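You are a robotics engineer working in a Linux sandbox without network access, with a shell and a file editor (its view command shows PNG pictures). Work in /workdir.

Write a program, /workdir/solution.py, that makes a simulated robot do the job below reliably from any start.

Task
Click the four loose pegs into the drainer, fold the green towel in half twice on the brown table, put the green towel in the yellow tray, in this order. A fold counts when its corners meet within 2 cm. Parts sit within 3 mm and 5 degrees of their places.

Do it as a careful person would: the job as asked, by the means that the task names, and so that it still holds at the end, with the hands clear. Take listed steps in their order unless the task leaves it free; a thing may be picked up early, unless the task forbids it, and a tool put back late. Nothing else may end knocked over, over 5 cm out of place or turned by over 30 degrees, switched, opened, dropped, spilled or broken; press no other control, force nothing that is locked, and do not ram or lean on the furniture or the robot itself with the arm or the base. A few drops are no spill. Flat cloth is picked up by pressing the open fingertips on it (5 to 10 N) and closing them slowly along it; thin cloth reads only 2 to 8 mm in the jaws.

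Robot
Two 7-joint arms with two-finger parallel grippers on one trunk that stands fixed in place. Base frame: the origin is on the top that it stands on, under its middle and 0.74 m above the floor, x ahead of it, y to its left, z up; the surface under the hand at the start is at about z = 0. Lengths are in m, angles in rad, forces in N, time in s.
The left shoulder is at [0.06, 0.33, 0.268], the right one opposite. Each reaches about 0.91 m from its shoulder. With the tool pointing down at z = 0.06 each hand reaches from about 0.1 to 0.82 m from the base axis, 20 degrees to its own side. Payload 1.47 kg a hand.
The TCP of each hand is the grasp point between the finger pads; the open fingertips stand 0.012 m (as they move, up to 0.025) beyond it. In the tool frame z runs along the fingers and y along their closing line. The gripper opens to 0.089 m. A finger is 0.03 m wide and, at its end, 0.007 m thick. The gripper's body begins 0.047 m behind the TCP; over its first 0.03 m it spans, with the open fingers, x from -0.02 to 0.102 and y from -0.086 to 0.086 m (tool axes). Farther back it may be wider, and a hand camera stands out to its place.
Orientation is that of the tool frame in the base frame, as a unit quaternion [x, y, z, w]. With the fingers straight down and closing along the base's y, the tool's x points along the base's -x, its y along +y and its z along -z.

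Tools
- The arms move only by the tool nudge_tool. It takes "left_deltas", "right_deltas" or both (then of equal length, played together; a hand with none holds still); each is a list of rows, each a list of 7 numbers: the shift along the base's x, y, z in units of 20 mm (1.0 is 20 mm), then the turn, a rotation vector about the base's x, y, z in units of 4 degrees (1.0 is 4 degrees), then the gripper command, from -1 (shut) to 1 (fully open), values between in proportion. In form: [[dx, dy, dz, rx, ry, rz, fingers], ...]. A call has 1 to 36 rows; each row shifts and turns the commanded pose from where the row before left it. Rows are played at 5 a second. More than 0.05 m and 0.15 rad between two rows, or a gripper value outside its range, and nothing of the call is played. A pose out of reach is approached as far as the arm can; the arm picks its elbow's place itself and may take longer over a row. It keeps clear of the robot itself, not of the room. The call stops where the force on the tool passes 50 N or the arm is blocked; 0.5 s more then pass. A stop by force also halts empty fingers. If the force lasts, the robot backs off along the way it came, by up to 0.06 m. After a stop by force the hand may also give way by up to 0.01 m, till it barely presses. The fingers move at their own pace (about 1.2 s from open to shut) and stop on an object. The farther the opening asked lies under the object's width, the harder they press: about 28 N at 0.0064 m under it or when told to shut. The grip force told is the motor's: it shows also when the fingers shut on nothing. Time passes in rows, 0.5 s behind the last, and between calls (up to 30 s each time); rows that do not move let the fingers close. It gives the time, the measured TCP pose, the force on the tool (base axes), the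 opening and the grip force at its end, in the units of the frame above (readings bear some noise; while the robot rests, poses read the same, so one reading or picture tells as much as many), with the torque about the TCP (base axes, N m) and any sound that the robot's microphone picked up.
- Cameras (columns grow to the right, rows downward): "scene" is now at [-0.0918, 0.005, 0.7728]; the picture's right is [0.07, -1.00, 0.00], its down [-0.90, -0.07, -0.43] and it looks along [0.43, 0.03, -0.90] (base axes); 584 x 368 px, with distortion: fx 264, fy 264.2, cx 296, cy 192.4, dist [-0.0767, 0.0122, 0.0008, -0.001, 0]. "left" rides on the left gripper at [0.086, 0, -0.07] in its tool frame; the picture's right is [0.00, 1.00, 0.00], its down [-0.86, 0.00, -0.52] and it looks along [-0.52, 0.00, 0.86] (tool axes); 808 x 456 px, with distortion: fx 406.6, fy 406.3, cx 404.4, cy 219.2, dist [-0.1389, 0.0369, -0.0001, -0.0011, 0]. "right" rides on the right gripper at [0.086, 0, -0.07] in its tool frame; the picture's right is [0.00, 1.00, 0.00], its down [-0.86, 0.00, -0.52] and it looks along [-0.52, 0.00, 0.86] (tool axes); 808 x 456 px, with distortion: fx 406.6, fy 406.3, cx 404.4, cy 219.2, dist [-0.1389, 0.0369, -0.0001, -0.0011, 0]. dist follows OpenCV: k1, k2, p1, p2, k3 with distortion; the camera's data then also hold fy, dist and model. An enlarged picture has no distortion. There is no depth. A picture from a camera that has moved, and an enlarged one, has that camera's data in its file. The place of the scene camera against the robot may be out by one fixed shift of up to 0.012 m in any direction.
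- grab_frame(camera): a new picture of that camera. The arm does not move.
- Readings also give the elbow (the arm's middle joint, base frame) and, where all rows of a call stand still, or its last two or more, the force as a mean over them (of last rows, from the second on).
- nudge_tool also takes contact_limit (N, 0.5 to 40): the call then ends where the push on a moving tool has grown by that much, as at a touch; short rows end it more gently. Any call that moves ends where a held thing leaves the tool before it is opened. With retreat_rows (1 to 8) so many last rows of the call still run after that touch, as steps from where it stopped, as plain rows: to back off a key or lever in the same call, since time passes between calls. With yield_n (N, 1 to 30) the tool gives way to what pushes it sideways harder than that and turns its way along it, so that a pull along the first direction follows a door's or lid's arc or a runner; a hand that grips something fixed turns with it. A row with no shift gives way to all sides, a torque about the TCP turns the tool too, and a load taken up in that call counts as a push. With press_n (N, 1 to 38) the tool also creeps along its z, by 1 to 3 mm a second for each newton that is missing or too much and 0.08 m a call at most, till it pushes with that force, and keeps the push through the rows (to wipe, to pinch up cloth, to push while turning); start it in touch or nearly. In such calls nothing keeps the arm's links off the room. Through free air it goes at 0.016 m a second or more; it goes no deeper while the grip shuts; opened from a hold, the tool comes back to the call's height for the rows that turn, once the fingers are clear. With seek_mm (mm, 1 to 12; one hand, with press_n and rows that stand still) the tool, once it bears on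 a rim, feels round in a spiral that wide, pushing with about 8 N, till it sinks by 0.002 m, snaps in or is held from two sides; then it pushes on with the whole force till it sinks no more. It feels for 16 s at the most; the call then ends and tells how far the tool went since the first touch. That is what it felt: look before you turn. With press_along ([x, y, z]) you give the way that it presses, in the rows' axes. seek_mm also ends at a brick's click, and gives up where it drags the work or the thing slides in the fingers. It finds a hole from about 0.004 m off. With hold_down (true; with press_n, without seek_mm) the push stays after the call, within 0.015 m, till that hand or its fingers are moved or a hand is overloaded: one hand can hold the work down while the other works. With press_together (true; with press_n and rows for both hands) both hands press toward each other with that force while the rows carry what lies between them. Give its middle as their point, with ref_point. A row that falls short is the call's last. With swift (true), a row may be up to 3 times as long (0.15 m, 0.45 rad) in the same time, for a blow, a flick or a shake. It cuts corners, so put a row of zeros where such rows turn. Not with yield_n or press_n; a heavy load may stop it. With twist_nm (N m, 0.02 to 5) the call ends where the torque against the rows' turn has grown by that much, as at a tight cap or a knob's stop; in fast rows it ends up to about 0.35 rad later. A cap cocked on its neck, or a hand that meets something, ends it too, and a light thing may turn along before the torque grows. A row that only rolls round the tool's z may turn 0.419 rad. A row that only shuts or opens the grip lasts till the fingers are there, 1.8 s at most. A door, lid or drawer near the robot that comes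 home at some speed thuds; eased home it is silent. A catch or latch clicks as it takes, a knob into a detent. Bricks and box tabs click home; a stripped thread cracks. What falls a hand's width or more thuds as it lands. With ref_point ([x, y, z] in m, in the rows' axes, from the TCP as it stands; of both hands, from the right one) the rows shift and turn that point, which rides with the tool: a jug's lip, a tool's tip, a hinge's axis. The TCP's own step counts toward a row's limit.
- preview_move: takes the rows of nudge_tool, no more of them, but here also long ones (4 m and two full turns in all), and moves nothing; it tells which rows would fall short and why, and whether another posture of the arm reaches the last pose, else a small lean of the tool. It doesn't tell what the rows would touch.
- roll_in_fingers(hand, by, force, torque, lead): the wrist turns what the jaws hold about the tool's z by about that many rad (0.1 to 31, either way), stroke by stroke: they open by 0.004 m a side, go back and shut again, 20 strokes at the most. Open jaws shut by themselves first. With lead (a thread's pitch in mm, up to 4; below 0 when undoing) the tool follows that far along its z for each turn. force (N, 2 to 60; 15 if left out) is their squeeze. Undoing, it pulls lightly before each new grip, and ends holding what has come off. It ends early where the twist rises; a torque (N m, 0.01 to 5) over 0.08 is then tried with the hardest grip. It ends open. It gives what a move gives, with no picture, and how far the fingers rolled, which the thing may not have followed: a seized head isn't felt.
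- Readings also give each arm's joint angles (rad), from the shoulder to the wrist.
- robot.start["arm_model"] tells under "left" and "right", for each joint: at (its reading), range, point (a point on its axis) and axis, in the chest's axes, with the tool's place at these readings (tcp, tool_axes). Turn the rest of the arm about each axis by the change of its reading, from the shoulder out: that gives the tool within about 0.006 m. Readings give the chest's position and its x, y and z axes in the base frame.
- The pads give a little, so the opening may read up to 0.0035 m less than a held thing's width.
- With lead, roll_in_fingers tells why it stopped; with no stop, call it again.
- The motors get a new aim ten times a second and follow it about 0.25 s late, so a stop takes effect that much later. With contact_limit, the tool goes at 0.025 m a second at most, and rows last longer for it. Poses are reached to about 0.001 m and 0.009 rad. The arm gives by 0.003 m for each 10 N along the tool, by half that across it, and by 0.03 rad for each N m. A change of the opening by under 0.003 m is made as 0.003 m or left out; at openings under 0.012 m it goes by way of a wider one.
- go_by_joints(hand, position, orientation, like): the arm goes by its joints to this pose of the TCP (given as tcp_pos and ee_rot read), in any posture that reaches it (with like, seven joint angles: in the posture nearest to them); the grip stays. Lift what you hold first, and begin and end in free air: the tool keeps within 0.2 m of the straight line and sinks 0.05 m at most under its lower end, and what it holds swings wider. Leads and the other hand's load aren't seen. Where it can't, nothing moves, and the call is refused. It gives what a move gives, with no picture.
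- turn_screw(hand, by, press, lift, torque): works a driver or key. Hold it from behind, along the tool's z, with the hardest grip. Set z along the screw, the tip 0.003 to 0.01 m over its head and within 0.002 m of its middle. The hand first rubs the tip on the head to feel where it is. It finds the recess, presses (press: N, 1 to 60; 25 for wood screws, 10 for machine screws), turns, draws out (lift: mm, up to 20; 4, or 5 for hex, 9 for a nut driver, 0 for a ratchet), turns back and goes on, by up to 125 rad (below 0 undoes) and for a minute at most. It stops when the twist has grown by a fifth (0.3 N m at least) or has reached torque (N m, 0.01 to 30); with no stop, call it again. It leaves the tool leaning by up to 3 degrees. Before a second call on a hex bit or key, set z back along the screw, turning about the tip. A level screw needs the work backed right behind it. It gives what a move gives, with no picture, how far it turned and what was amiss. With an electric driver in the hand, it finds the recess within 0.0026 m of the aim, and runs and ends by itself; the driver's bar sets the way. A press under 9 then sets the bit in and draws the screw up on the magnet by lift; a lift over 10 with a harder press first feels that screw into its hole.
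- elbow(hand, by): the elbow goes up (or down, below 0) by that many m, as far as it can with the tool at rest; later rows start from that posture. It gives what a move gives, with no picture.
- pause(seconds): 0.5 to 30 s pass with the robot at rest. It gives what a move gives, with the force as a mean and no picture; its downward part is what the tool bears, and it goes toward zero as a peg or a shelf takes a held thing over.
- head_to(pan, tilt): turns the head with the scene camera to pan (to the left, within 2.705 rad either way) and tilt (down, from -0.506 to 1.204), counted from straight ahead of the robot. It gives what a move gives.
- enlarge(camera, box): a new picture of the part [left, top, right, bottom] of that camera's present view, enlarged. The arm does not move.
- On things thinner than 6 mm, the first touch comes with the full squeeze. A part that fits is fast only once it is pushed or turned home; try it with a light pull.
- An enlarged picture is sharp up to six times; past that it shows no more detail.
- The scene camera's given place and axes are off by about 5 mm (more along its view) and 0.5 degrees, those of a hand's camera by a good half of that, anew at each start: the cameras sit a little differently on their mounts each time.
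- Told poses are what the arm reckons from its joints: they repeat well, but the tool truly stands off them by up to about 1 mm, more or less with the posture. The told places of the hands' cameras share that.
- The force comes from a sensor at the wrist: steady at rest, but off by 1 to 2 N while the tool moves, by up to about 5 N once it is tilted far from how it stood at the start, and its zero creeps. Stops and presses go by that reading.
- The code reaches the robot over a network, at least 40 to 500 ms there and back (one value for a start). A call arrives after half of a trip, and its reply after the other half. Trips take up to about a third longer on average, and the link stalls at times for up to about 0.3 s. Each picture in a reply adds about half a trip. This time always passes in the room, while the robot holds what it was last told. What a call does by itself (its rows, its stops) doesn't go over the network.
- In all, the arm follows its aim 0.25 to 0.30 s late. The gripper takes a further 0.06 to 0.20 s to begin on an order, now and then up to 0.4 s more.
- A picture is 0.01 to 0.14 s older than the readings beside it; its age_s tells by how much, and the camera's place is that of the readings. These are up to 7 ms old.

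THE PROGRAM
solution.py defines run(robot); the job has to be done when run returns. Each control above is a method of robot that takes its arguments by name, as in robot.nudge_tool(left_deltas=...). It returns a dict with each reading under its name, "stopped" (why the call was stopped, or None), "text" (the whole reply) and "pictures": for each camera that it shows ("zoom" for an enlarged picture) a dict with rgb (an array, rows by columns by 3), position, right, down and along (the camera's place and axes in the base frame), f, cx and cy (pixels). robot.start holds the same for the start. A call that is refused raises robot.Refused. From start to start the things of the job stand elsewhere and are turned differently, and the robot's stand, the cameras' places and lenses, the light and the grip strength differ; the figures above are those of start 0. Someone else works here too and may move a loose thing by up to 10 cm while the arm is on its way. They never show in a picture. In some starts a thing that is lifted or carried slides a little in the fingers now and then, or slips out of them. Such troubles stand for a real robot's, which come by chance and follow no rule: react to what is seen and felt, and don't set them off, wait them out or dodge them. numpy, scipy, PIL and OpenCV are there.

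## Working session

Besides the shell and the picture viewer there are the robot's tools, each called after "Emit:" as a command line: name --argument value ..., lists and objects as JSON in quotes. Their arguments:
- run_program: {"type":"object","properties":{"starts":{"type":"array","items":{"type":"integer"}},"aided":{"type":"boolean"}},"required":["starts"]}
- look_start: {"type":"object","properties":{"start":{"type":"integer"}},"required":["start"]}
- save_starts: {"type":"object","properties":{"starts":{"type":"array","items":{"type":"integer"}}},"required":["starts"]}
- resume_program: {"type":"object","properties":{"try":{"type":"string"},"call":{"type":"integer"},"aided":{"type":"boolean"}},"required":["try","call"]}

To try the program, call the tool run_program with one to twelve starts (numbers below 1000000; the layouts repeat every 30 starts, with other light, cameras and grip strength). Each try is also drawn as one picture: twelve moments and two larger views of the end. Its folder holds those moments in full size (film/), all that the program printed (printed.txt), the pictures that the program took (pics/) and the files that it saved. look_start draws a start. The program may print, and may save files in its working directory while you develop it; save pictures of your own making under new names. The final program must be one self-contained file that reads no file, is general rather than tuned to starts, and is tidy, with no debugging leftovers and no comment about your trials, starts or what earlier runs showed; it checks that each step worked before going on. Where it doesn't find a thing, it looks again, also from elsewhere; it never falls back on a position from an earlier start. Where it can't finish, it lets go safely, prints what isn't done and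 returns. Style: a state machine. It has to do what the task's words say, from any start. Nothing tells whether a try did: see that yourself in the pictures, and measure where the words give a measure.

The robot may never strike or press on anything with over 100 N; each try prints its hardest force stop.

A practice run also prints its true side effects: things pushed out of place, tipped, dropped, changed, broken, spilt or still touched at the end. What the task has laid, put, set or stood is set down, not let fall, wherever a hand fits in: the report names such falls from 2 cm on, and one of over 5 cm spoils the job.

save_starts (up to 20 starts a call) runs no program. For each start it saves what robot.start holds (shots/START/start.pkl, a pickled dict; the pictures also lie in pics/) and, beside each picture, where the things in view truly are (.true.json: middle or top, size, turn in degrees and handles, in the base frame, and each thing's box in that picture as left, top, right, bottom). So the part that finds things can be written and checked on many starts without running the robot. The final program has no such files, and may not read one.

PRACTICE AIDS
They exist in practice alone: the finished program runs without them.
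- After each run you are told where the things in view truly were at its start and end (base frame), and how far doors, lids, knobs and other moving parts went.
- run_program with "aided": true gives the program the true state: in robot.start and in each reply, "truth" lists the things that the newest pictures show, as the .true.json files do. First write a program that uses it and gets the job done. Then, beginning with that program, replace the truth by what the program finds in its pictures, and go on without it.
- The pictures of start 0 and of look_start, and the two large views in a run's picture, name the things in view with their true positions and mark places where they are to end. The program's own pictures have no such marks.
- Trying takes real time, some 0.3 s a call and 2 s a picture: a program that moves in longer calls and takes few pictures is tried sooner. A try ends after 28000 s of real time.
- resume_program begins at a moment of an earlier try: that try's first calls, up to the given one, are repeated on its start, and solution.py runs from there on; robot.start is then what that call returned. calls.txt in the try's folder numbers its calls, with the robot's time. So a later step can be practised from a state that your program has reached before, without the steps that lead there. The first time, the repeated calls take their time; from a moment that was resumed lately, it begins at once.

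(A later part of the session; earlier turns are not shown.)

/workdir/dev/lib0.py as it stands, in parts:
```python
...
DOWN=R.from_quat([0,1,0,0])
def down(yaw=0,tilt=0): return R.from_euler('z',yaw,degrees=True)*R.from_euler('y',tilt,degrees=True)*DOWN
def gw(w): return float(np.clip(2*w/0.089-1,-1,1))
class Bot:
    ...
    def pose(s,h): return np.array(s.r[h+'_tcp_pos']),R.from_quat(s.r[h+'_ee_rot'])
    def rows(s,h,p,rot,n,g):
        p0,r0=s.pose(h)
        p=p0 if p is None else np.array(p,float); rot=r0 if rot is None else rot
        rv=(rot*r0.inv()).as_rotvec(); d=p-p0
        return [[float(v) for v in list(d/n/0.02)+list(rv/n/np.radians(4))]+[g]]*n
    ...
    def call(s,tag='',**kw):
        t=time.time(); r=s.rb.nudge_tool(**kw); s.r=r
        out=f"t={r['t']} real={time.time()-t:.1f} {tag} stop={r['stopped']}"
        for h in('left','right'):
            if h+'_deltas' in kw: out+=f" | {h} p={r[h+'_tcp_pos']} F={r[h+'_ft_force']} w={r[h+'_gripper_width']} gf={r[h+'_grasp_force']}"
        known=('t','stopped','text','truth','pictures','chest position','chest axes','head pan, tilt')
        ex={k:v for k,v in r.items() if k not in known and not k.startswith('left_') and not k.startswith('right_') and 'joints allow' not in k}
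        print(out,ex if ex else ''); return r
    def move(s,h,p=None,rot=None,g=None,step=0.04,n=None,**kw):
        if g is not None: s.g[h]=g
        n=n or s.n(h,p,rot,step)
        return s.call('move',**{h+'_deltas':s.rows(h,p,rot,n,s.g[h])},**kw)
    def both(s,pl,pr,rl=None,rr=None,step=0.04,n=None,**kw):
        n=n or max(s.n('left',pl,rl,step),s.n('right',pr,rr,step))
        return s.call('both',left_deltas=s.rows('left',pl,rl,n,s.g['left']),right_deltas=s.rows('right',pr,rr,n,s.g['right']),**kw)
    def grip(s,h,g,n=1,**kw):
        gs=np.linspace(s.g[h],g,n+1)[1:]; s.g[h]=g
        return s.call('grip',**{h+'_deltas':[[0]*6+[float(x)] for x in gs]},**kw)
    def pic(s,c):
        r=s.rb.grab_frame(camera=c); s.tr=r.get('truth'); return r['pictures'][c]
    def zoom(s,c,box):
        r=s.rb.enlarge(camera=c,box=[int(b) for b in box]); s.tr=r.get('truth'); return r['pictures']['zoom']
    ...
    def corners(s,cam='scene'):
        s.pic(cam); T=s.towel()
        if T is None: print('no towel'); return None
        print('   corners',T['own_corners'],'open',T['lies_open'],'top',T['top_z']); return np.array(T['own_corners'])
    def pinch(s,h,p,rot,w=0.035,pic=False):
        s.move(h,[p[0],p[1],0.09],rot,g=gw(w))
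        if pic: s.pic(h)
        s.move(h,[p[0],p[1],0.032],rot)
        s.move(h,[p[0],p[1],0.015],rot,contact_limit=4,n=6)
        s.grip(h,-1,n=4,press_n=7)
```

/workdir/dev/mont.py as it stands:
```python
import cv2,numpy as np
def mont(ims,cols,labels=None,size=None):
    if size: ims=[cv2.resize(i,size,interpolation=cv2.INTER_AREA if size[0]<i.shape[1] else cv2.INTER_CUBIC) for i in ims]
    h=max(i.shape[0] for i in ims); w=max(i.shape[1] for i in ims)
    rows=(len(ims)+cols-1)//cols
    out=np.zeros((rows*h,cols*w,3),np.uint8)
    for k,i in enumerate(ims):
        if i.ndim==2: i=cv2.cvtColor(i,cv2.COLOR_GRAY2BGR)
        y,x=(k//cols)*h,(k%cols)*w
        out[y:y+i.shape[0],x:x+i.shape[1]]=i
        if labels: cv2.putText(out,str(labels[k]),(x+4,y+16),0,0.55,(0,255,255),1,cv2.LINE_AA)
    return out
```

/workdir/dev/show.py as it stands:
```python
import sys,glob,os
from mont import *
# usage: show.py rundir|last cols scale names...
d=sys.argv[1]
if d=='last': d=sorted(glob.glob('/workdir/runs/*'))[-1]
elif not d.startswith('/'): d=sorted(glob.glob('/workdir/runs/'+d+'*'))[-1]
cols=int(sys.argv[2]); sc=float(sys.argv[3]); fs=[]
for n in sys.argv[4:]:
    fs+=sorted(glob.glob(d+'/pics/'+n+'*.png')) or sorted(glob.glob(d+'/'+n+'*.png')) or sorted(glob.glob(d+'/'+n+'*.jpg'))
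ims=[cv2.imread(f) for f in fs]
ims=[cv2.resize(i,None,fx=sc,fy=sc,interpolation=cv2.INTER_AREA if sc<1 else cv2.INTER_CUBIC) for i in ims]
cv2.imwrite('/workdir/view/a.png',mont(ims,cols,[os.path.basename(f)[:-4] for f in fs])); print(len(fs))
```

View /workdir/view/a.png

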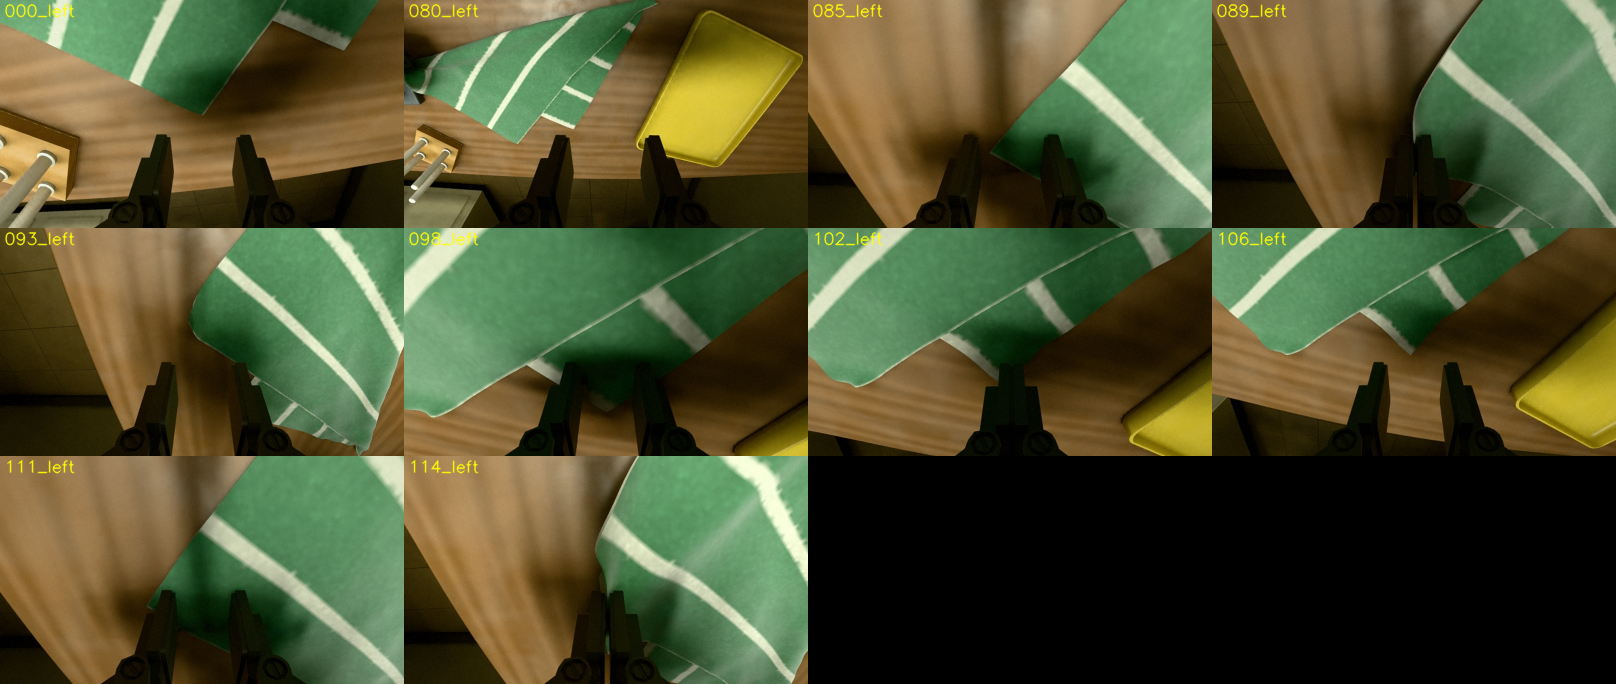

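```bash
cd /workdir
cat > solution.py <<'E'
import sys; sys.path.insert(0,'/workdir/dev')
from lib0 import *
def run(robot):
    b=Bot(robot); b.g['right']=-1
    c=b.corners()
    p=c[1]+np.array([-0.012,0.0,0])
    b.pinch('left',p,down(87))
    b.both([0.36,0.05,0.25],[0.28,-0.1,0.25],down(87),down(0))
    b.both([0.33,0.12,0.40],[0.33,-0.06,0.40],down(45),down(0))
    b.both([0.33,0.17,0.40],[0.33,-0.11,0.40],contact_limit=2,n=6)
    c=b.corners()
    b.zoom('scene',[190,0,410,200])
    pl,pr=b.pose('left')[0],b.pose('right')[0]
    pl[1]-=0.004
    b.both([0.47,pl[1],0.34],[0.47,pr[1],0.34])
    b.both([0.16,pl[1],0.035],[0.16,pr[1],0.035],step=0.03)
    c=b.corners()
    b.zoom('scene',[190,100,420,260])
    b.g['left']=b.g['right']=gw(0.03)
    b.both(None,None,n=1)
    b.both([0.16,pl[1]+0.02,0.1],[0.16,pr[1]-0.0,0.1])
    b.both([0.3,0.3,0.3],[0.3,-0.3,0.3])
    c=b.corners()
    b.zoom('scene',[200,110,380,260])
E
```

```text
(no output)
```

Emit:
resume_program --try "runs/006_start0" --call 59 --aided true

```text
start 0: the program ran to its end; ended at 124 s after 19 calls; force stops 0; side effects: none; picture: runs/009_start0/film.png
truly, at the start (base frame, m): drainer peg middle [0.432, -0.254, 0.061], turned 55.0 degrees; drainer peg middle [0.391, -0.226, 0.061], turned 55.0 degrees; drainer peg middle [0.461, -0.213, 0.061], turned 55.0 degrees; drainer peg middle [0.42, -0.185, 0.061], turned 55.0 degrees; green towel middle [0.278, -0.026, 0.02], its own corners [[0.373, -0.005, 0.001], [0.283, 0.02, 0.001], [0.146, -0.044, 0.001], [0.229, -0.017, 0.025]], 19% lying open; brown table top [0.165, 0.03, 0.0], turned -90.0 degrees; yellow tray top [0.305, 0.338, 0.004], turned -108.0 degrees; peg block middle [0.426, -0.22, 0.01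], turned 55.0 degrees; glassware drainer middle [0.225, -0.255, 0.064], turned 90.0 degrees; yellow tray middle [0.305, 0.338, 0.011], turned 72.0 degrees
truly, at the end (base frame, m): drainer peg middle [0.432, -0.254, 0.061], turned 55.0 degrees; drainer peg middle [0.391, -0.226, 0.061], turned 55.0 degrees; drainer peg middle [0.461, -0.213, 0.061], turned 55.0 degrees; drainer peg middle [0.42, -0.185, 0.061], turned 55.0 degrees; green towel middle [0.301, -0.002, 0.004], its own corners [[0.149, -0.107, 0.013], [0.154, 0.136, 0.011], [0.418, 0.117, 0.001], [0.461, -0.143, 0.001]], 80% lying open; brown table top [0.165, 0.03, 0.0], turned -90.0 degrees; yellow tray top [0.305, 0.338, 0.004], turned -108.0 degrees; yellow tray middle [0.305, 0.338, 0.011], turned 72.0 degrees; glassware drainer middle [0.225, -0.255, 0.064], turned 90.0 degrees; peg block middle [0.426, -0.22, 0.01], turned 55.0 degrees
ed pose now lies on the row's line, as far along as the tool got | left p=[0.3971, -0.0317, 0.0265] F=[0.1, 0.4, 0.7] w=0.0353 gf=0.1 {'stopped in row 4 (left hand)': "the force on the tool changed by as much as was asked; the commanded pose now lies on the row's line, as far along as the tool got"}
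t=104.9 real=13.3 grip stop=None | left p=[0.3975, -0.0322, 0.0262] F=[-1.4, 0.9, 7.0] w=0.0022 gf=19.6 
t=107.2 real=8.2 both stop=None | left p=[0.3592, 0.0508, 0.2463] F=[0.1, -0.3, 0.0] w=0.0022 gf=19.3 | right p=[0.2802, -0.1, 0.2498] F=[0.2, 0.2, 0.0] w=0.0022 gf=28.1 
t=109.3 real=7.0 both stop=None | left p=[0.3297, 0.1195, 0.4001] F=[-0.3, 0.1, -0.2] w=0.0022 gf=19.7 | right p=[0.3297, -0.0601, 0.3998] F=[-0.1, 0.0, -0.6] w=0.0022 gf=28.0 
t=111.4 real=5.3 both stop=stopped in row 4 (left hand): the force on the tool changed by as much as was asked; the commanded pose now lies on the row's line, as far along as the tool got | left p=[0.3301, 0.142, 0.4001] F=[-0.2, -0.6, -0.1] w=0.0022 gf=19.2 | right p=[0.3306, -0.0829, 0.3997] F=[-0.4, 0.7, 0.2] w=0.0022 gf=27.9 {'stopped in row 4 (left hand)': "the force on the tool changed by as much as was asked; the commanded pose now lies on the row's line, as far along as the tool got"}
   corners [[0.346, -0.102, 0.361], [0.33, 0.141, 0.375], [0.34, 0.118, 0.035], [0.316, -0.119, 0.07]] open 0.09 top 0.392
t=113.8 real=5.6 both stop=None | left p=[0.4701, 0.1376, 0.3402] F=[0.1, -0.4, 0.3] w=0.0022 gf=19.0 | right p=[0.4697, -0.0837, 0.3398] F=[0.2, 0.0, -0.1] w=0.0022 gf=27.9 
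t=117.7 real=11.1 both stop=None | left p=[0.1592, 0.1382, 0.0355] F=[0.1, -0.2, -0.2] w=0.0022 gf=19.7 | right p=[0.1598, -0.0824, 0.0355] F=[0.2, 0.2, 0.5] w=0.0022 gf=28.2 
   corners [[0.179, -0.108, 0.005], [0.159, 0.138, 0.01], [0.418, 0.117, 0.001], [0.461, -0.143, 0.001]] open 0.75 top 0.025
t=119.8 real=3.5 both stop=None | left p=[0.1593, 0.1382, 0.0354] F=[-0.1, 0.1, -0.1] w=0.0299 gf=0.1 | right p=[0.1601, -0.0821, 0.0358] F=[0.1, -0.1, 0.1] w=0.0299 gf=0.0 
t=121.0 real=2.9 both stop=None | left p=[0.1603, 0.1577, 0.0995] F=[-0.1, -0.7, -0.5] w=0.0299 gf=0.0 | right p=[0.1598, -0.0831, 0.0994] F=[-0.2, -0.3, 0.2] w=0.0299 gf=0.0 
t=123.7 real=2.6 both stop=None | left p=[0.2998, 0.3008, 0.3009] F=[-0.1, 0.0, -0.1] w=0.0299 gf=0.1 | right p=[0.3004, -0.2999, 0.3004] F=[0.2, -0.1, 0.1] w=0.0299 gf=0.1 
   corners [[0.149, -0.107, 0.013], [0.154, 0.136, 0.011], [0.418, 0.117, 0.001], [0.461, -0.143, 0.001]] open 0.8 top 0.025
```

```bash
cd /workdir; d=$(ls -d runs/* | tail -1); echo $d; tail -2 $d/calls.txt; cd dev; python show.py last 3 0.9 '*zoom'
```

```text
runs/009_start0
77 124.0 s grab_frame
78 124.3 s enlarge
3
```

View /workdir/view/a.png

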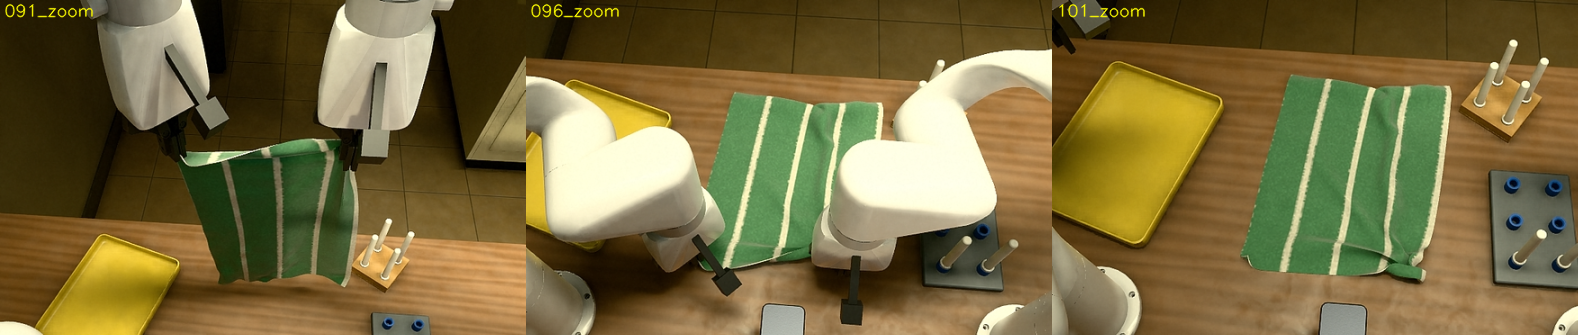

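```bash
cd /workdir; cat >> dev/lib0.py <<'E'
    def spin(s,h,deg):
        n=int(np.ceil(abs(deg)/20)); return s.call('spin',**{h+'_deltas':[[0,0,0,0,0,deg/n/4,s.g[h]]]*n})
    def path2(s,pls,prs,**kw):
        out={}
        for h,ps in(('left',pls),('right',prs)):
            if ps is None: continue
            p=s.pose(h)[0]; rows=[]
            for q in ps: rows.append([float(v) for v in (np.array(q)-p)/0.02]+[0,0,0,s.g[h]]); p=np.array(q)
            out[h+'_deltas']=rows
        return s.call('path',**out,**kw)
    def pinch2(s,h,p,rot,w=0.035,press=7,n=4,pic=False):
        s.move(h,[p[0],p[1],0.05],rot,g=gw(w))
        s.move(h,[p[0],p[1],0.033],rot,n=1)
        s.move(h,[p[0],p[1],0.015],rot,contact_limit=4,n=6)
        if pic: s.pic(h)
        s.grip(h,-1,n=n,press_n=press)
E
sed -i 's/stop={r\[.stopped.\]}"/stop={str(r[\x27stopped\x27])[:16]}"/; s/and .joints allow. not in k}/and \x27joints allow\x27 not in k and not k.startswith(\x27stopped\x27)}/' dev/lib0.py
cat > solution.py <<'E'
import sys; sys.path.insert(0,'/workdir/dev')
from lib0 import *
def run(robot):
    b=Bot(robot)
    c=b.corners()
    b.spin('right',-270); b.spin('left',90)
    pl=c[2]+[-0.012,-0.02,0]; pr=c[3]+[-0.012,0.02,0]
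    b.both([pl[0],pl[1],0.12],[pr[0],pr[1],0.12],down(90),down(90))
    b.pinch2('left',pl,down(90),pic=True)
    b.pinch2('right',pr,down(90),pic=True)
    b.both([0.3,0.10,0.25],[0.3,-0.11,0.25])
    b.both([0.2,0.10,0.40],[0.2,-0.11,0.40])
    b.both([0.2,0.13,0.40],[0.2,-0.14,0.40],contact_limit=1.5,n=6)
    c=b.corners()
    b.zoom('scene',[190,0,410,260])
    pl,pr=b.pose('left')[0],b.pose('right')[0]
    yl,yr=pl[1]-0.003,pr[1]+0.003
    b.both([0.14,yl,0.37],[0.14,yr,0.37])
    b.both([0.42,yl,0.12],[0.42,yr,0.12],step=0.03)
    b.both([0.48,yl,0.035],[0.48,yr,0.035],step=0.03)
    c=b.corners()
    b.zoom('scene',[190,100,420,260])
    print(b.r['left_joint angles'],b.r['right_joint angles'])
E
```

```text
(no output)
```

Emit:
resume_program --try "runs/009_start0" --call 78 --aided true

```text
start 0: the program ran to its end; ended at 162 s after 24 calls; force stops 0; side effects: drainer peg is still touched; picture: runs/010_start0/film.png
truly, at the start (base frame, m): drainer peg middle [0.432, -0.254, 0.061], turned 55.0 degrees; drainer peg middle [0.391, -0.226, 0.061], turned 55.0 degrees; drainer peg middle [0.461, -0.213, 0.061], turned 55.0 degrees; drainer peg middle [0.42, -0.185, 0.061], turned 55.0 degrees; green towel middle [0.278, -0.026, 0.02], its own corners [[0.373, -0.005, 0.001], [0.283, 0.02, 0.001], [0.146, -0.044, 0.001], [0.229, -0.017, 0.025]], 19% lying open; brown table top [0.165, 0.03, 0.0], turned -90.0 degrees; yellow tray top [0.305, 0.338, 0.004], turned -108.0 degrees; peg block middle [0.426, -0.22, 0.01], turned 55.0 degrees; glassware drainer middle [0.225, -0.255, 0.064], turned 90.0 degrees; yellow tray middle [0.305, 0.338, 0.011], turned 72.0 degrees
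truly, at the end (base frame, m): drainer peg middle [0.433, -0.254, 0.061], turned 55.0 degrees; drainer peg middle [0.391, -0.226, 0.061], turned 55.0 degrees; drainer peg middle [0.463, -0.212, 0.061], turned 54.0 degrees; drainer peg middle [0.42, -0.185, 0.061], turned 55.0 degrees; green towel middle [0.3, -0.001, 0.004], its own corners [[0.151, -0.104, 0.016], [0.157, 0.14, 0.011], [0.406, 0.115, 0.001], [0.461, -0.143, 0.001]], 80% lying open; brown table top [0.165, 0.03, 0.0], turned -90.0 degrees; yellow tray top [0.305, 0.338, 0.004], turned -108.0 degrees; peg block middle [0.426, -0.22, 0.01], turned 55.0 degrees; yellow tray middle [0.305, 0.338, 0.011], turned 72.0 degrees; glassware drainer middle [0.225, -0.255, 0.064], turned 90.0 degrees
0.1, 0.1] w=0.0299 gf=0.1 
t=130.3 real=2.3 spin stop=None | left p=[0.3001, 0.2997, 0.3008] F=[-0.1, 0.0, 0.0] w=0.0299 gf=0.0 
t=133.3 real=4.0 both stop=None | left p=[0.4051, 0.0977, 0.1208] F=[0.0, 0.2, 0.1] w=0.0299 gf=0.0 | right p=[0.4501, -0.1222, 0.1207] F=[0.2, -0.3, 0.2] w=0.0299 gf=0.1 
t=134.6 real=1.7 move stop=None | left p=[0.4058, 0.0969, 0.0502] F=[0.0, 0.0, 0.0] w=0.0353 gf=0.0 
t=135.7 real=1.7 move stop=None | left p=[0.4062, 0.0971, 0.0329] F=[-0.4, -0.2, 0.2] w=0.0353 gf=0.1 
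t=137.2 real=4.5 move stop=stopped in row 4 | left p=[0.4064, 0.0964, 0.0274] F=[-0.5, -0.1, 1.5] w=0.0353 gf=0.1 
t=140.3 real=9.2 grip stop=None | left p=[0.4085, 0.0957, 0.0268] F=[0.6, 0.6, 7.1] w=0.0 gf=18.2 
t=141.6 real=4.1 move stop=None | right p=[0.4491, -0.1229, 0.0495] F=[0.1, 0.1, 0.0] w=0.0349 gf=0.0 
t=142.5 real=4.0 move stop=None | right p=[0.4543, -0.1224, 0.0457] F=[-0.5, -2.2, 21.5] w=0.0349 gf=0.1 
t=143.7 real=4.7 move stop=stopped in row 2 | right p=[0.4547, -0.1217, 0.0451] F=[0.1, 0.3, 0.3] w=0.0349 gf=0.2 
t=146.3 real=10.5 grip stop=None | right p=[0.4558, -0.1233, 0.0442] F=[-0.4, -0.3, 5.6] w=0.0 gf=22.9 
t=149.2 real=6.9 both stop=None | left p=[0.2998, 0.1003, 0.249] F=[-0.2, 0.2, -0.4] w=0.0 gf=17.7 | right p=[0.2989, -0.1102, 0.246] F=[0.0, 0.1, 0.1] w=0.0 gf=22.8 
t=151.7 real=5.1 both stop=None | left p=[0.1998, 0.0995, 0.4001] F=[-0.2, 0.0, -0.1] w=0.0 gf=18.1 | right p=[0.1998, -0.1101, 0.3995] F=[0.3, 0.2, -0.2] w=0.0 gf=22.7 
t=153.8 real=4.0 both stop=None | left p=[0.2005, 0.1297, 0.3995] F=[-0.3, 0.0, -0.2] w=0.0 gf=17.9 | right p=[0.2, -0.1402, 0.3997] F=[0.0, 0.1, -0.1] w=0.0 gf=22.4 
   corners [[0.151, -0.104, 0.016], [0.157, 0.14, 0.011], [0.406, 0.115, 0.001], [0.461, -0.143, 0.001]] open 0.8 top 0.025
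t=155.5 real=1.8 both stop=None | left p=[0.1397, 0.1276, 0.3697] F=[-0.4, 0.2, 0.1] w=0.0 gf=17.9 | right p=[0.14, -0.1371, 0.3699] F=[0.6, 0.1, 0.0] w=0.0 gf=22.2 
t=159.6 real=5.6 both stop=None | left p=[0.4194, 0.1259, 0.1208] F=[0.0, 0.1, -0.1] w=0.0 gf=17.9 | right p=[0.419, -0.1372, 0.1208] F=[0.1, 0.2, 0.1] w=0.0 gf=23.1 
t=161.1 real=2.1 both stop=None | left p=[0.4807, 0.1264, 0.0355] F=[0.2, 0.0, 0.1] w=0.0 gf=18.1 | right p=[0.4808, -0.1364, 0.039] F=[-0.7, 0.0, 6.2] w=0.0 gf=22.6 
   corners [[0.151, -0.104, 0.016], [0.157, 0.14, 0.011], [0.406, 0.115, 0.001], [0.461, -0.143, 0.001]] open 0.8 top 0.025
[0.827, 0.342, -0.372, 2.255, 0.241, 0.574, -1.295] [0.267, 0.309, 0.18, 2.262, -0.211, 0.586, 2.19]
```

```bash
cd /workdir; d=$(ls -d runs/* | tail -1); echo $d; tail -1 $d/calls.txt; cd dev; python show.py last 3 0.7 '*zoom' '*left' '*right'
```

```text
runs/010_start0
102 161.7 s enlarge
5
```

View /workdir/view/a.png

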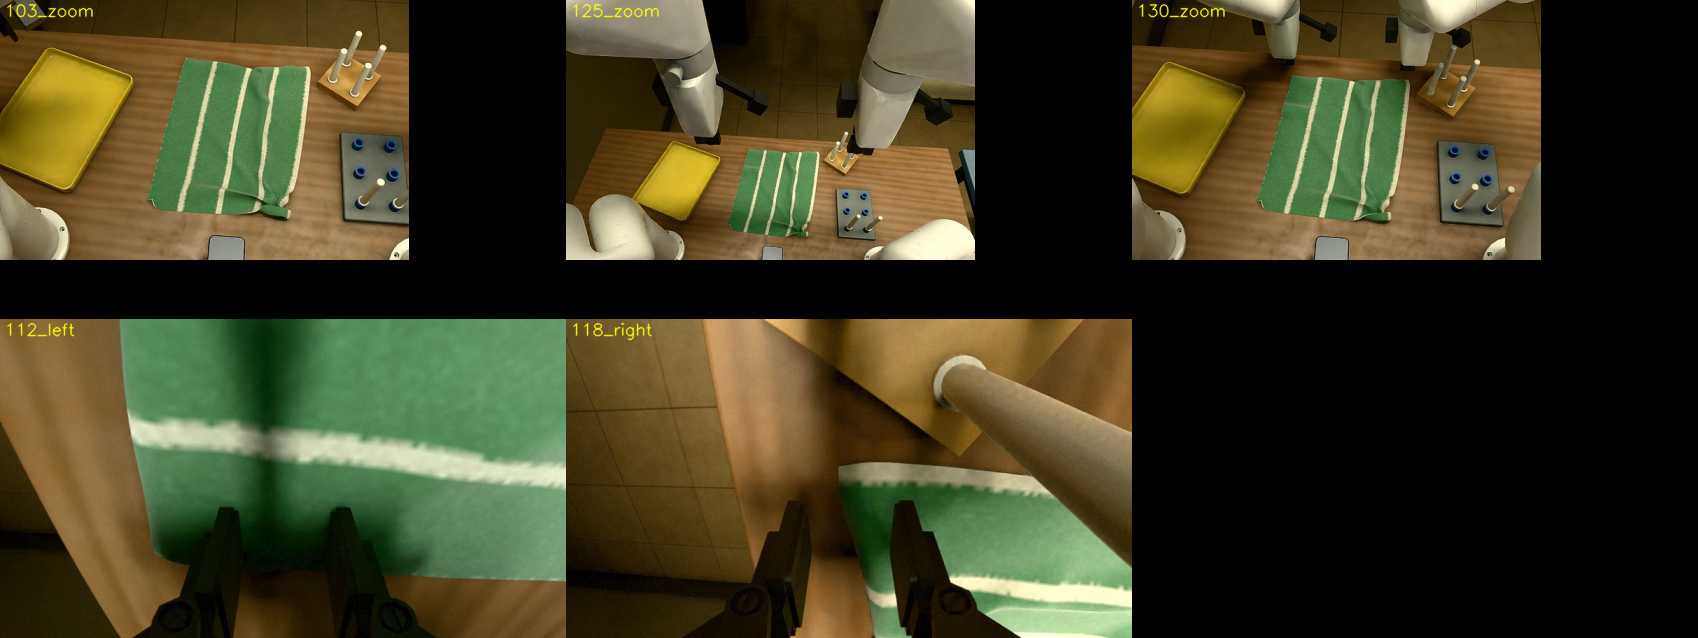

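```bash
cd /workdir; cat > solution.py <<'E'
import sys; sys.path.insert(0,'/workdir/dev')
from lib0 import *
import io,contextlib
def run(robot):
    b=Bot(robot); h='left'
    b.move('right',[0.3,-0.35,0.35])
    def trial(name,p,yaw,w,press,n):
        with contextlib.redirect_stdout(io.StringIO()):
            b.move(h,[p[0],p[1],0.07],down(yaw),g=gw(w))
            b.move(h,[p[0],p[1],0.033],down(yaw),n=1)
            b.move(h,[p[0],p[1],0.005],down(yaw),contact_limit=4,n=6)
            z=b.pose(h)[0][2]; t=b.r['t']
            b.grip(h,-1,n=n,press_n=press)
            t=b.r['t']-t; w1=b.r[h+'_gripper_width']; z1=b.pose(h)[0][2]
            b.move(h,[p[0],p[1],0.05],down(yaw),n=1)
            w2=b.r[h+'_gripper_width']; gf=b.r[h+'_grasp_force']
            b.pic(h)
            b.grip(h,gw(w))
            b.move(h,[p[0],p[1],0.07],down(yaw),n=1)
        print('TRIAL',name,p,yaw,'open',w,'press',press,'rows',n,'-> z',z,z1,'dt',round(t,1),'w',w1,w2,gf)
    trial('mid slow',[0.39,0.06],0,0.035,7,14)
    trial('mid hard',[0.39,-0.02],90,0.035,12,6)
    trial('mid wide',[0.30,0.07],90,0.06,7,8)
    trial('edge',[0.40,0.113],0,0.035,7,4)
    trial('edge2',[0.26,0.125],0,0.035,7,4)
    trial('edge far',[0.437,0.03],90,0.035,7,4)
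E
```

```text
(no output)
```

Emit:
resume_program --try "runs/009_start0" --call 78 --aided true

```text
start 0: the program ran to its end; ended at 202 s after 49 calls; force stops 0; side effects: none; picture: runs/011_start0/film.png
truly, at the start (base frame, m): drainer peg middle [0.432, -0.254, 0.061], turned 55.0 degrees; drainer peg middle [0.391, -0.226, 0.061], turned 55.0 degrees; drainer peg middle [0.461, -0.213, 0.061], turned 55.0 degrees; drainer peg middle [0.42, -0.185, 0.061], turned 55.0 degrees; green towel middle [0.278, -0.026, 0.02], its own corners [[0.373, -0.005, 0.001], [0.283, 0.02, 0.001], [0.146, -0.044, 0.001], [0.229, -0.017, 0.025]], 19% lying open; brown table top [0.165, 0.03, 0.0], turned -90.0 degrees; yellow tray top [0.305, 0.338, 0.004], turned -108.0 degrees; peg block middle [0.426, -0.22, 0.01], turned 55.0 degrees; glassware drainer middle [0.225, -0.255, 0.064], turned 90.0 degrees; yellow tray middle [0.305, 0.338, 0.011], turned 72.0 degrees
truly, at the end (base frame, m): drainer peg middle [0.432, -0.254, 0.061], turned 55.0 degrees; drainer peg middle [0.391, -0.226, 0.061], turned 55.0 degrees; drainer peg middle [0.461, -0.213, 0.061], turned 55.0 degrees; drainer peg middle [0.42, -0.185, 0.061], turned 55.0 degrees; green towel middle [0.316, 0.021, 0.005], its own corners [[0.126, -0.084, 0.009], [0.201, 0.165, 0.011], [0.408, 0.144, 0.001], [0.475, -0.106, 0.003]], 78% lying open; brown table top [0.165, 0.03, 0.0], turned -90.0 degrees; yellow tray top [0.305, 0.338, 0.004], turned -108.0 degrees; peg block middle [0.426, -0.22, 0.01], turned 55.0 degrees; yellow tray middle [0.305, 0.338, 0.011], turned 72.0 degrees; glassware drainer middle [0.225, -0.255, 0.064], turned 90.0 degrees
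t=125.6 real=1.6 move stop=None | right p=[0.2998, -0.35, 0.3503] F=[0.4, -0.3, 0.1] w=0.0299 gf=0.0 
TRIAL mid slow [0.39, 0.06] 0 open 0.035 press 7 rows 14 -> z 0.026 0.0288 dt 6.5 w 0.0022 0.0022 27.4
TRIAL mid hard [0.39, -0.02] 90 open 0.035 press 12 rows 6 -> z 0.0266 0.0263 dt 3.5 w 0.0022 0.0022 27.6
TRIAL mid wide [0.3, 0.07] 90 open 0.06 press 7 rows 8 -> z 0.0226 0.0259 dt 4.9 w 0.0025 0.0025 27.5
TRIAL edge [0.4, 0.113] 0 open 0.035 press 7 rows 4 -> z 0.027 0.0269 dt 2.9 w 0.0025 0.0025 27.6
TRIAL edge2 [0.26, 0.125] 0 open 0.035 press 7 rows 4 -> z 0.0264 0.029 dt 2.7 w 0.0047 0.0025 11.4
TRIAL edge far [0.437, 0.03] 90 open 0.035 press 7 rows 4 -> z 0.028 0.0272 dt 2.8 w 0.0007 0.0007 26.8
```

```bash
cd /workdir; cd dev; python show.py last 3 0.5 '*left'
```

```text
6
```

View /workdir/view/a.png

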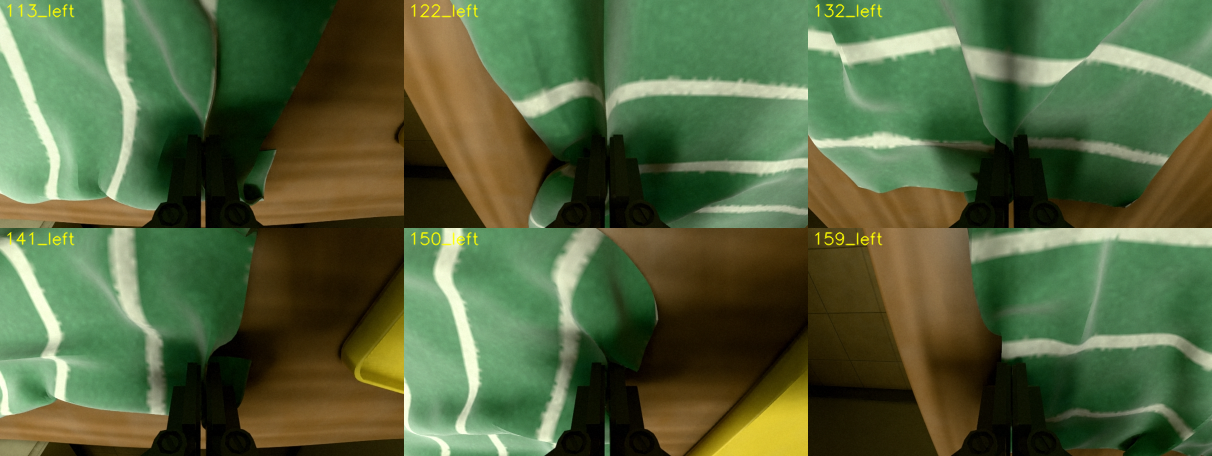

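```bash
cd /workdir
cd dev; python - <<'E'
import pickle,numpy as np,json
np.set_printoptions(precision=4,suppress=True,linewidth=200)
from scipy.spatial.transform import Rotation as R
for s in (0,5):
  st=pickle.load(open(f'../shots/{s}/start.pkl','rb'))
  for h in('left','right'):
    m=st['arm_model'][h]
    ax=np.array(m['axis']);pt=np.array(m['point']);q=np.array(m['at']);tcp=np.array(m['tcp']);T=np.array(m['tool_axes'])
    # to zero configuration
    for i in range(7):
        r=R.from_rotvec(-ax[i]/np.linalg.norm(ax[i])*q[i]); o=pt[i].copy()
        ax[i+1:]=r.apply(ax[i+1:]) if i<6 else ax[i+1:]
        if i<6: pt[i+1:]=r.apply(pt[i+1:]-o)+o
        tcp=r.apply(tcp-o)+o; T=r.apply(T)
    print(s,h); print(np.hstack([ax,pt])); print(tcp,T.ravel())
for s in range(30):
  st=pickle.load(open(f'../shots/{s}/start.pkl','rb'))
  print(s,st['left_tcp_pos'],st['right_tcp_pos'],st['left_joint angles'],st['right_joint angles'],st['head pan, tilt'],st['pictures']['scene']['position'],st['pictures']['scene']['f'],st['pictures']['left']['f'],st['chest position'][2])
E
```

```text
0 left
[[ 0.      0.     -1.      0.06    0.33    0.    ]
 [ 0.      1.      0.      0.06    0.33    0.    ]
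 [ 0.     -0.     -1.      0.06    0.33    0.293 ]
 [ 0.0001  1.      0.      0.1125  0.33    0.293 ]
 [ 0.      0.0001 -1.      0.035   0.33    0.6355]
 [ 0.0001  1.      0.0001  0.035   0.33    0.6355]
 [-0.      0.0002 -1.     -0.041   0.33    0.7324]]
[-0.041   0.3299  0.8822] [-1.      0.0001  0.     -0.0001 -1.     -0.0002  0.     -0.0002  1.    ]
0 right
[[ 0.      0.      1.      0.06   -0.33    0.    ]
 [ 0.      1.      0.      0.06   -0.33    0.    ]
 [ 0.      0.      1.      0.06   -0.33    0.293 ]
 [-0.      1.     -0.      0.1125 -0.33    0.293 ]
 [ 0.0001 -0.      1.      0.035  -0.3299  0.6355]
 [ 0.      1.     -0.      0.035  -0.3299  0.6355]
 [ 0.0001 -0.      1.     -0.041  -0.3299  0.7326]]
[-0.041  -0.3299  0.8824] [-1.     -0.0001  0.0001  0.0001 -1.     -0.      0.0001 -0.      1.    ]
5 left
[[ 0.      0.     -1.      0.06    0.33    0.    ]
 [ 0.0001  1.      0.      0.06    0.33    0.    ]
 [ 0.      0.0001 -1.      0.06    0.33    0.2931]
 [ 0.0001  1.     -0.      0.1125  0.33    0.293 ]
 [ 0.0001 -0.0001 -0.9999  0.035   0.33    0.6355]
 [ 0.0001  1.     -0.      0.035   0.33    0.6355]
 [ 0.     -0.     -1.     -0.041   0.33    0.7325]]
[-0.041   0.33    0.8823] [-1.      0.0001 -0.     -0.0001 -1.      0.     -0.      0.      1.    ]
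5 right
[[ 0.      0.      1.      0.06   -0.33    0.    ]
 [ 0.      1.      0.      0.06   -0.33    0.    ]
 [-0.0001  0.      1.      0.0599 -0.33    0.293 ]
 [-0.      1.     -0.      0.1125 -0.3301  0.293 ]
 [-0.0001  0.      1.      0.0349 -0.33    0.6355]
 [ 0.      1.     -0.      0.0349 -0.33    0.6355]
 [-0.      0.      1.     -0.041  -0.33    0.7325]]
[-0.0409 -0.3301  0.8823] [-1.      0.0001 -0.     -0.0001 -1.      0.     -0.      0.      1.    ]
0 [0.3896, 0.0421, 0.2825] [0.3838, -0.259, 0.3044] [0.703, -0.136, 0.014, 2.033, 0.002, 1.244, -2.424] [1.276, -0.775, -0.749, 2.264, -0.499, 1.51, -2.417] [0.073, 1.121] [-0.0918  0.005   0.7728] 264.0 406.6 0.268
1 [0.3816, 0.0865, 0.3462] [0.3744, -0.2712, 0.3358] [0.834, -0.258, -0.159, 1.967, -0.042, 1.429, -2.457] [1.262, -0.806, -0.7, 2.197, -0.483, 1.613, -2.429] [0.065, 1.129] [-0.0925  0.0043  0.7723] 282.1 406.6 0.2682
2 [0.4628, -0.0057, 0.2796] [0.4734, -0.459, 0.2778] [0.428, 0.164, 0.29, 1.702, -0.049, 1.285, -2.414] [-1.093, -0.204, 0.728, 2.056, 0.143, 1.243, 2.721] [-0.105, 1.22] [-0.1006 -0.0062  0.7665] 287.7 406.6 0.268
3 [0.3844, -0.0759, 0.3012] [0.3833, -0.4984, 0.2946] [0.805, 0.138, 0.099, 1.663, -0.014, 1.34, -2.234] [-1.037, -0.44, 0.461, 2.227, 0.197, 1.319, 2.477] [0.133, 1.114] [-0.0916  0.0091  0.7733] 310.2 406.6 0.2682
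4 [0.4617, 0.0318, 0.3063] [0.3852, -0.2564, 0.3454] [0.487, 0.072, 0.159, 1.731, -0.012, 1.339, -2.494] [1.302, -0.745, -0.717, 2.136, -0.463, 1.607, -2.428] [-0.007, 1.136] [-0.0928 -0.0005  0.7718] 295.7 406.6 0.2679
5 [0.3518, 0.5142, 0.3545] [0.3886, 0.0473, 0.3481] [-0.944, -0.469, 0.288, 2.105, 0.129, 1.492, 2.445] [0.789, 0.08, 0.07, 1.602, -0.005, 1.461, -2.283] [0.019, 1.136] [-0.0929  0.0014  0.7718] 311.2 406.6 0.2679
6 [0.4686, 0.3817, 0.2695] [0.3907, -0.033, 0.2869] [-0.6, -0.241, 0.431, 2.15, 0.105, 1.213, 2.923] [0.658, -0.115, 0.072, 1.998, 0.009, 1.257, -2.417] [0.003, 1.143] [-0.0935  0.0002  0.7713] 284.0 406.6 0.2678
7 [0.5112, -0.0291, 0.2525] [0.404, -0.4972, 0.3202] [0.515, 0.356, 0.192, 1.515, -0.063, 1.274, -2.428] [-1.189, -0.412, 0.6, 2.101, 0.234, 1.393, 2.473] [0.152, 1.115] [-0.0918  0.0103  0.7733] 265.6 406.6 0.2678
8 [0.5112, -0.0046, 0.299] [0.1867, -0.7102, 0.2782] [0.36, 0.307, 0.342, 1.464, -0.103, 1.388, -2.436] [-1.225, -0.26, -0.023, 2.164, -0.005, 1.236, 1.897] [0.134, 1.148] [-0.0945  0.0089  0.7709] 263.5 406.6 0.2681
9 [0.3803, 0.094, 0.3031] [0.3986, -0.235, 0.3045] [0.653, -0.274, -0.016, 2.108, -0.003, 1.307, -2.503] [1.33, -0.682, -0.782, 2.213, -0.464, 1.464, -2.416] [0.04, 1.223] [-0.1006  0.0024  0.7663] 294.0 406.6 0.268
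10 [0.4403, 0.4654, 0.2557] [0.4623, 0.0135, 0.3486] [-0.45, -0.237, 0.098, 2.21, 0.024, 1.169, 2.779] [0.539, 0.187, 0.192, 1.47, -0.035, 1.487, -2.41] [-0.033, 1.25] [-0.1029 -0.0019  0.7648] 271.1 406.6 0.2681
11 [0.4628, -0.0059, 0.2615] [0.3543, -0.4979, 0.3554] [0.482, 0.168, 0.232, 1.744, -0.042, 1.234, -2.417] [-1.011, -0.51, 0.363, 2.117, 0.176, 1.506, 2.442] [0.227, 1.15] [-0.0958  0.0148  0.7708] 274.5 406.6 0.268
12 [0.4618, -0.0263, 0.3374] [0.3574, -0.5401, 0.2703] [0.607, 0.209, 0.136, 1.47, -0.028, 1.464, -2.398] [-0.871, -0.393, 0.222, 2.295, 0.089, 1.232, 2.445] [0.204, 1.157] [-0.0961  0.0133  0.7703] 337.8 406.6 0.2679
13 [0.3715, 0.2761, 0.3545] [0.44, -0.1431, 0.2736] [1.098, -0.723, -0.606, 2.155, -0.387, 1.611, -2.536] [1.456, -0.302, -0.894, 2.094, -0.246, 1.25, -2.477] [-0.188, 1.199] [-0.0994 -0.0116  0.7677] 266.3 406.6 0.2681
14 [0.3927, 0.2449, 0.3072] [0.3825, -0.0864, 0.2972] [1.412, -0.792, -0.813, 2.22, -0.546, 1.534, -2.346] [0.775, -0.253, -0.113, 2.105, -0.03, 1.29, -2.466] [-0.108, 1.222] [-0.1008 -0.0064  0.7663] 268.6 406.6 0.268
15 [0.3845, 0.0735, 0.3086] [0.3465, -0.3068, 0.3321] [0.813, -0.223, -0.129, 2.042, -0.03, 1.323, -2.447] [1.232, -0.979, -0.668, 2.271, -0.546, 1.71, -2.409] [0.019, 1.121] [-0.0915  0.0013  0.773 ] 292.5 406.6 0.2679
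16 [0.3861, -0.0648, 0.2871] [0.3521, -0.4123, 0.3518] [0.794, 0.115, 0.093, 1.735, -0.01, 1.293, -2.253] [-0.934, -0.677, 0.44, 2.206, 0.272, 1.564, 2.56] [-0.042, 1.206] [-0.0991 -0.0025  0.7673] 326.4 406.6 0.268
17 [0.3854, -0.0673, 0.3224] [0.3484, -0.438, 0.3549] [0.792, 0.119, 0.099, 1.628, -0.01, 1.395, -2.25] [-0.956, -0.642, 0.407, 2.189, 0.239, 1.555, 2.515] [0.11, 1.234] [-0.1018  0.0064  0.7657] 321.8 406.6 0.268
18 [0.4621, -0.0261, 0.3079] [0.3272, -0.4694, 0.3551] [0.607, 0.202, 0.133, 1.566, -0.026, 1.375, -2.398] [-0.888, -0.627, 0.278, 2.208, 0.164, 1.541, 2.473] [0.059, 1.215] [-0.0999  0.0036  0.7668] 336.9 406.6 0.2681
19 [0.4612, -0.0316, 0.2531] [0.3909, -0.4583, 0.3356] [0.66, 0.222, 0.084, 1.695, -0.019, 1.225, -2.393] [-1.059, -0.504, 0.527, 2.133, 0.248, 1.457, 2.525] [-0.236, 1.236] [-0.1033 -0.0137  0.7656] 302.4 406.6 0.268
20 [0.4092, 0.2159, 0.2674] [0.3696, -0.1294, 0.3265] [0.651, -0.387, -0.291, 2.292, -0.115, 1.223, -2.721] [1.084, -0.415, -0.412, 2.126, -0.164, 1.401, -2.41] [-0.141, 1.143] [-0.0942 -0.0094  0.7713] 289.4 406.6 0.268
21 [0.3908, -0.0361, 0.3054] [0.3735, -0.5207, 0.3531] [0.757, 0.047, 0.08, 1.765, -0.003, 1.33, -2.3] [-1.03, -0.408, 0.379, 2.051, 0.15, 1.475, 2.449] [-0.223, 1.25] [-0.1044 -0.0126  0.7647] 283.7 406.6 0.268
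22 [0.3888, 0.2516, 0.3084] [0.3882, -0.0526, 0.304] [0.901, -0.571, -0.511, 2.257, -0.272, 1.4, -2.635] [0.628, -0.169, 0.068, 2.004, 0.012, 1.307, -2.45] [-0.159, 1.131] [-0.0932 -0.0107  0.7722] 320.2 406.6 0.268
23 [0.3901, -0.038, 0.2914] [0.3913, -0.4991, 0.2909] [0.757, 0.054, 0.084, 1.796, -0.003, 1.295, -2.297] [-1.018, -0.41, 0.459, 2.217, 0.185, 1.302, 2.498] [0.243, 1.175] [-0.0981  0.0153  0.7693] 311.5 406.6 0.268
24 [0.3894, -0.0411, 0.3081] [0.3831, -0.5441, 0.3079] [0.759, 0.056, 0.089, 1.744, -0.005, 1.34, -2.293] [-1.002, -0.333, 0.354, 2.126, 0.117, 1.332, 2.449] [-0.168, 1.227] [-0.1017 -0.0098  0.7661] 275.0 406.6 0.268
25 [0.3878, -0.056, 0.3037] [0.3591, -0.5004, 0.3544] [0.777, 0.093, 0.096, 1.714, -0.009, 1.335, -2.269] [-1.002, -0.489, 0.361, 2.107, 0.169, 1.499, 2.45] [0.202, 1.157] [-0.096   0.0132  0.7704] 314.5 406.6 0.2678
26 [0.346, 0.3077, 0.3447] [0.3805, -0.0919, 0.3172] [0.969, -0.826, -0.55, 2.251, -0.394, 1.632, -2.592] [0.801, -0.274, -0.14, 2.063, -0.038, 1.349, -2.468] [-0.173, 1.222] [-0.1013 -0.0103  0.7664] 271.6 406.6 0.2681
27 [0.4039, 0.4977, 0.2932] [0.5296, -0.0013, 0.2946] [-1.098, -0.389, 0.545, 2.178, 0.206, 1.307, 2.501] [0.307, 0.358, 0.387, 1.415, -0.134, 1.395, -2.445] [0.049, 1.25] [-0.1031  0.0028  0.7647] 330.2 406.6 0.2678
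28 [0.3878, -0.0555, 0.3394] [0.3397, -0.4769, 0.3389] [0.791, 0.094, 0.08, 1.609, -0.007, 1.436, -2.271] [-0.969, -0.597, 0.347, 2.224, 0.194, 1.489, 2.447] [0.239, 1.148] [-0.0959  0.0157  0.7709] 306.3 406.6 0.2681
29 [0.4087, 0.3343, 0.2844] [0.5327, -0.0592, 0.2701] [1.058, -0.71, -0.81, 2.272, -0.496, 1.426, -2.677] [0.136, 0.251, 0.44, 1.63, -0.11, 1.283, -2.545] [-0.162, 1.112] [-0.0917 -0.0112  0.7734] 279.9 406.6 0.268
```

```bash
cd /workdir
cat > solution.py <<'E'
import sys; sys.path.insert(0,'/workdir/dev')
from lib0 import *
import json
def run(robot):
    b=Bot(robot)
    def tool(az,tilt):   # az: direction the camera side points to; tilt>0: fingers lean toward camera side
        return R.from_euler('z',az-180,degrees=True)*R.from_euler('y',tilt,degrees=True)*DOWN
    b.both(b.pose('left')[0]*[1,1,0]+[0,0,0.38],b.pose('right')[0]*[1,1,0]+[0,0,0.38])
    seen={}
    for h,s in (('right',-1),('left',1)):
        t=time.time()
        try:
            r=robot.go_by_joints(hand=h,position=[0.30,0.33*s,0.42],orientation=tool(0,25).as_quat().tolist(),like=[0,-0.6,0,2.0,0,1.2,0]); b.r=r
            print(h,r['t'],round(time.time()-t,1),r[h+'_joint angles'],r[h+'_elbow'],r['stopped'],r[h+'_tcp_pos'])
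        except robot.Refused as e: print('refused',e)
    for c in ('right','left','scene'):
        b.pic(c)
        for x in b.tr:
            if 'centre' in x and 'size' in x: seen[x['name']+str(x['centre'])]=x
    json.dump(list(seen.values()),open('seen.json','w'))
    print([(x['name'][-5:],x['centre'][:2]) for x in seen.values()])
E
```

```text
(no output)
```

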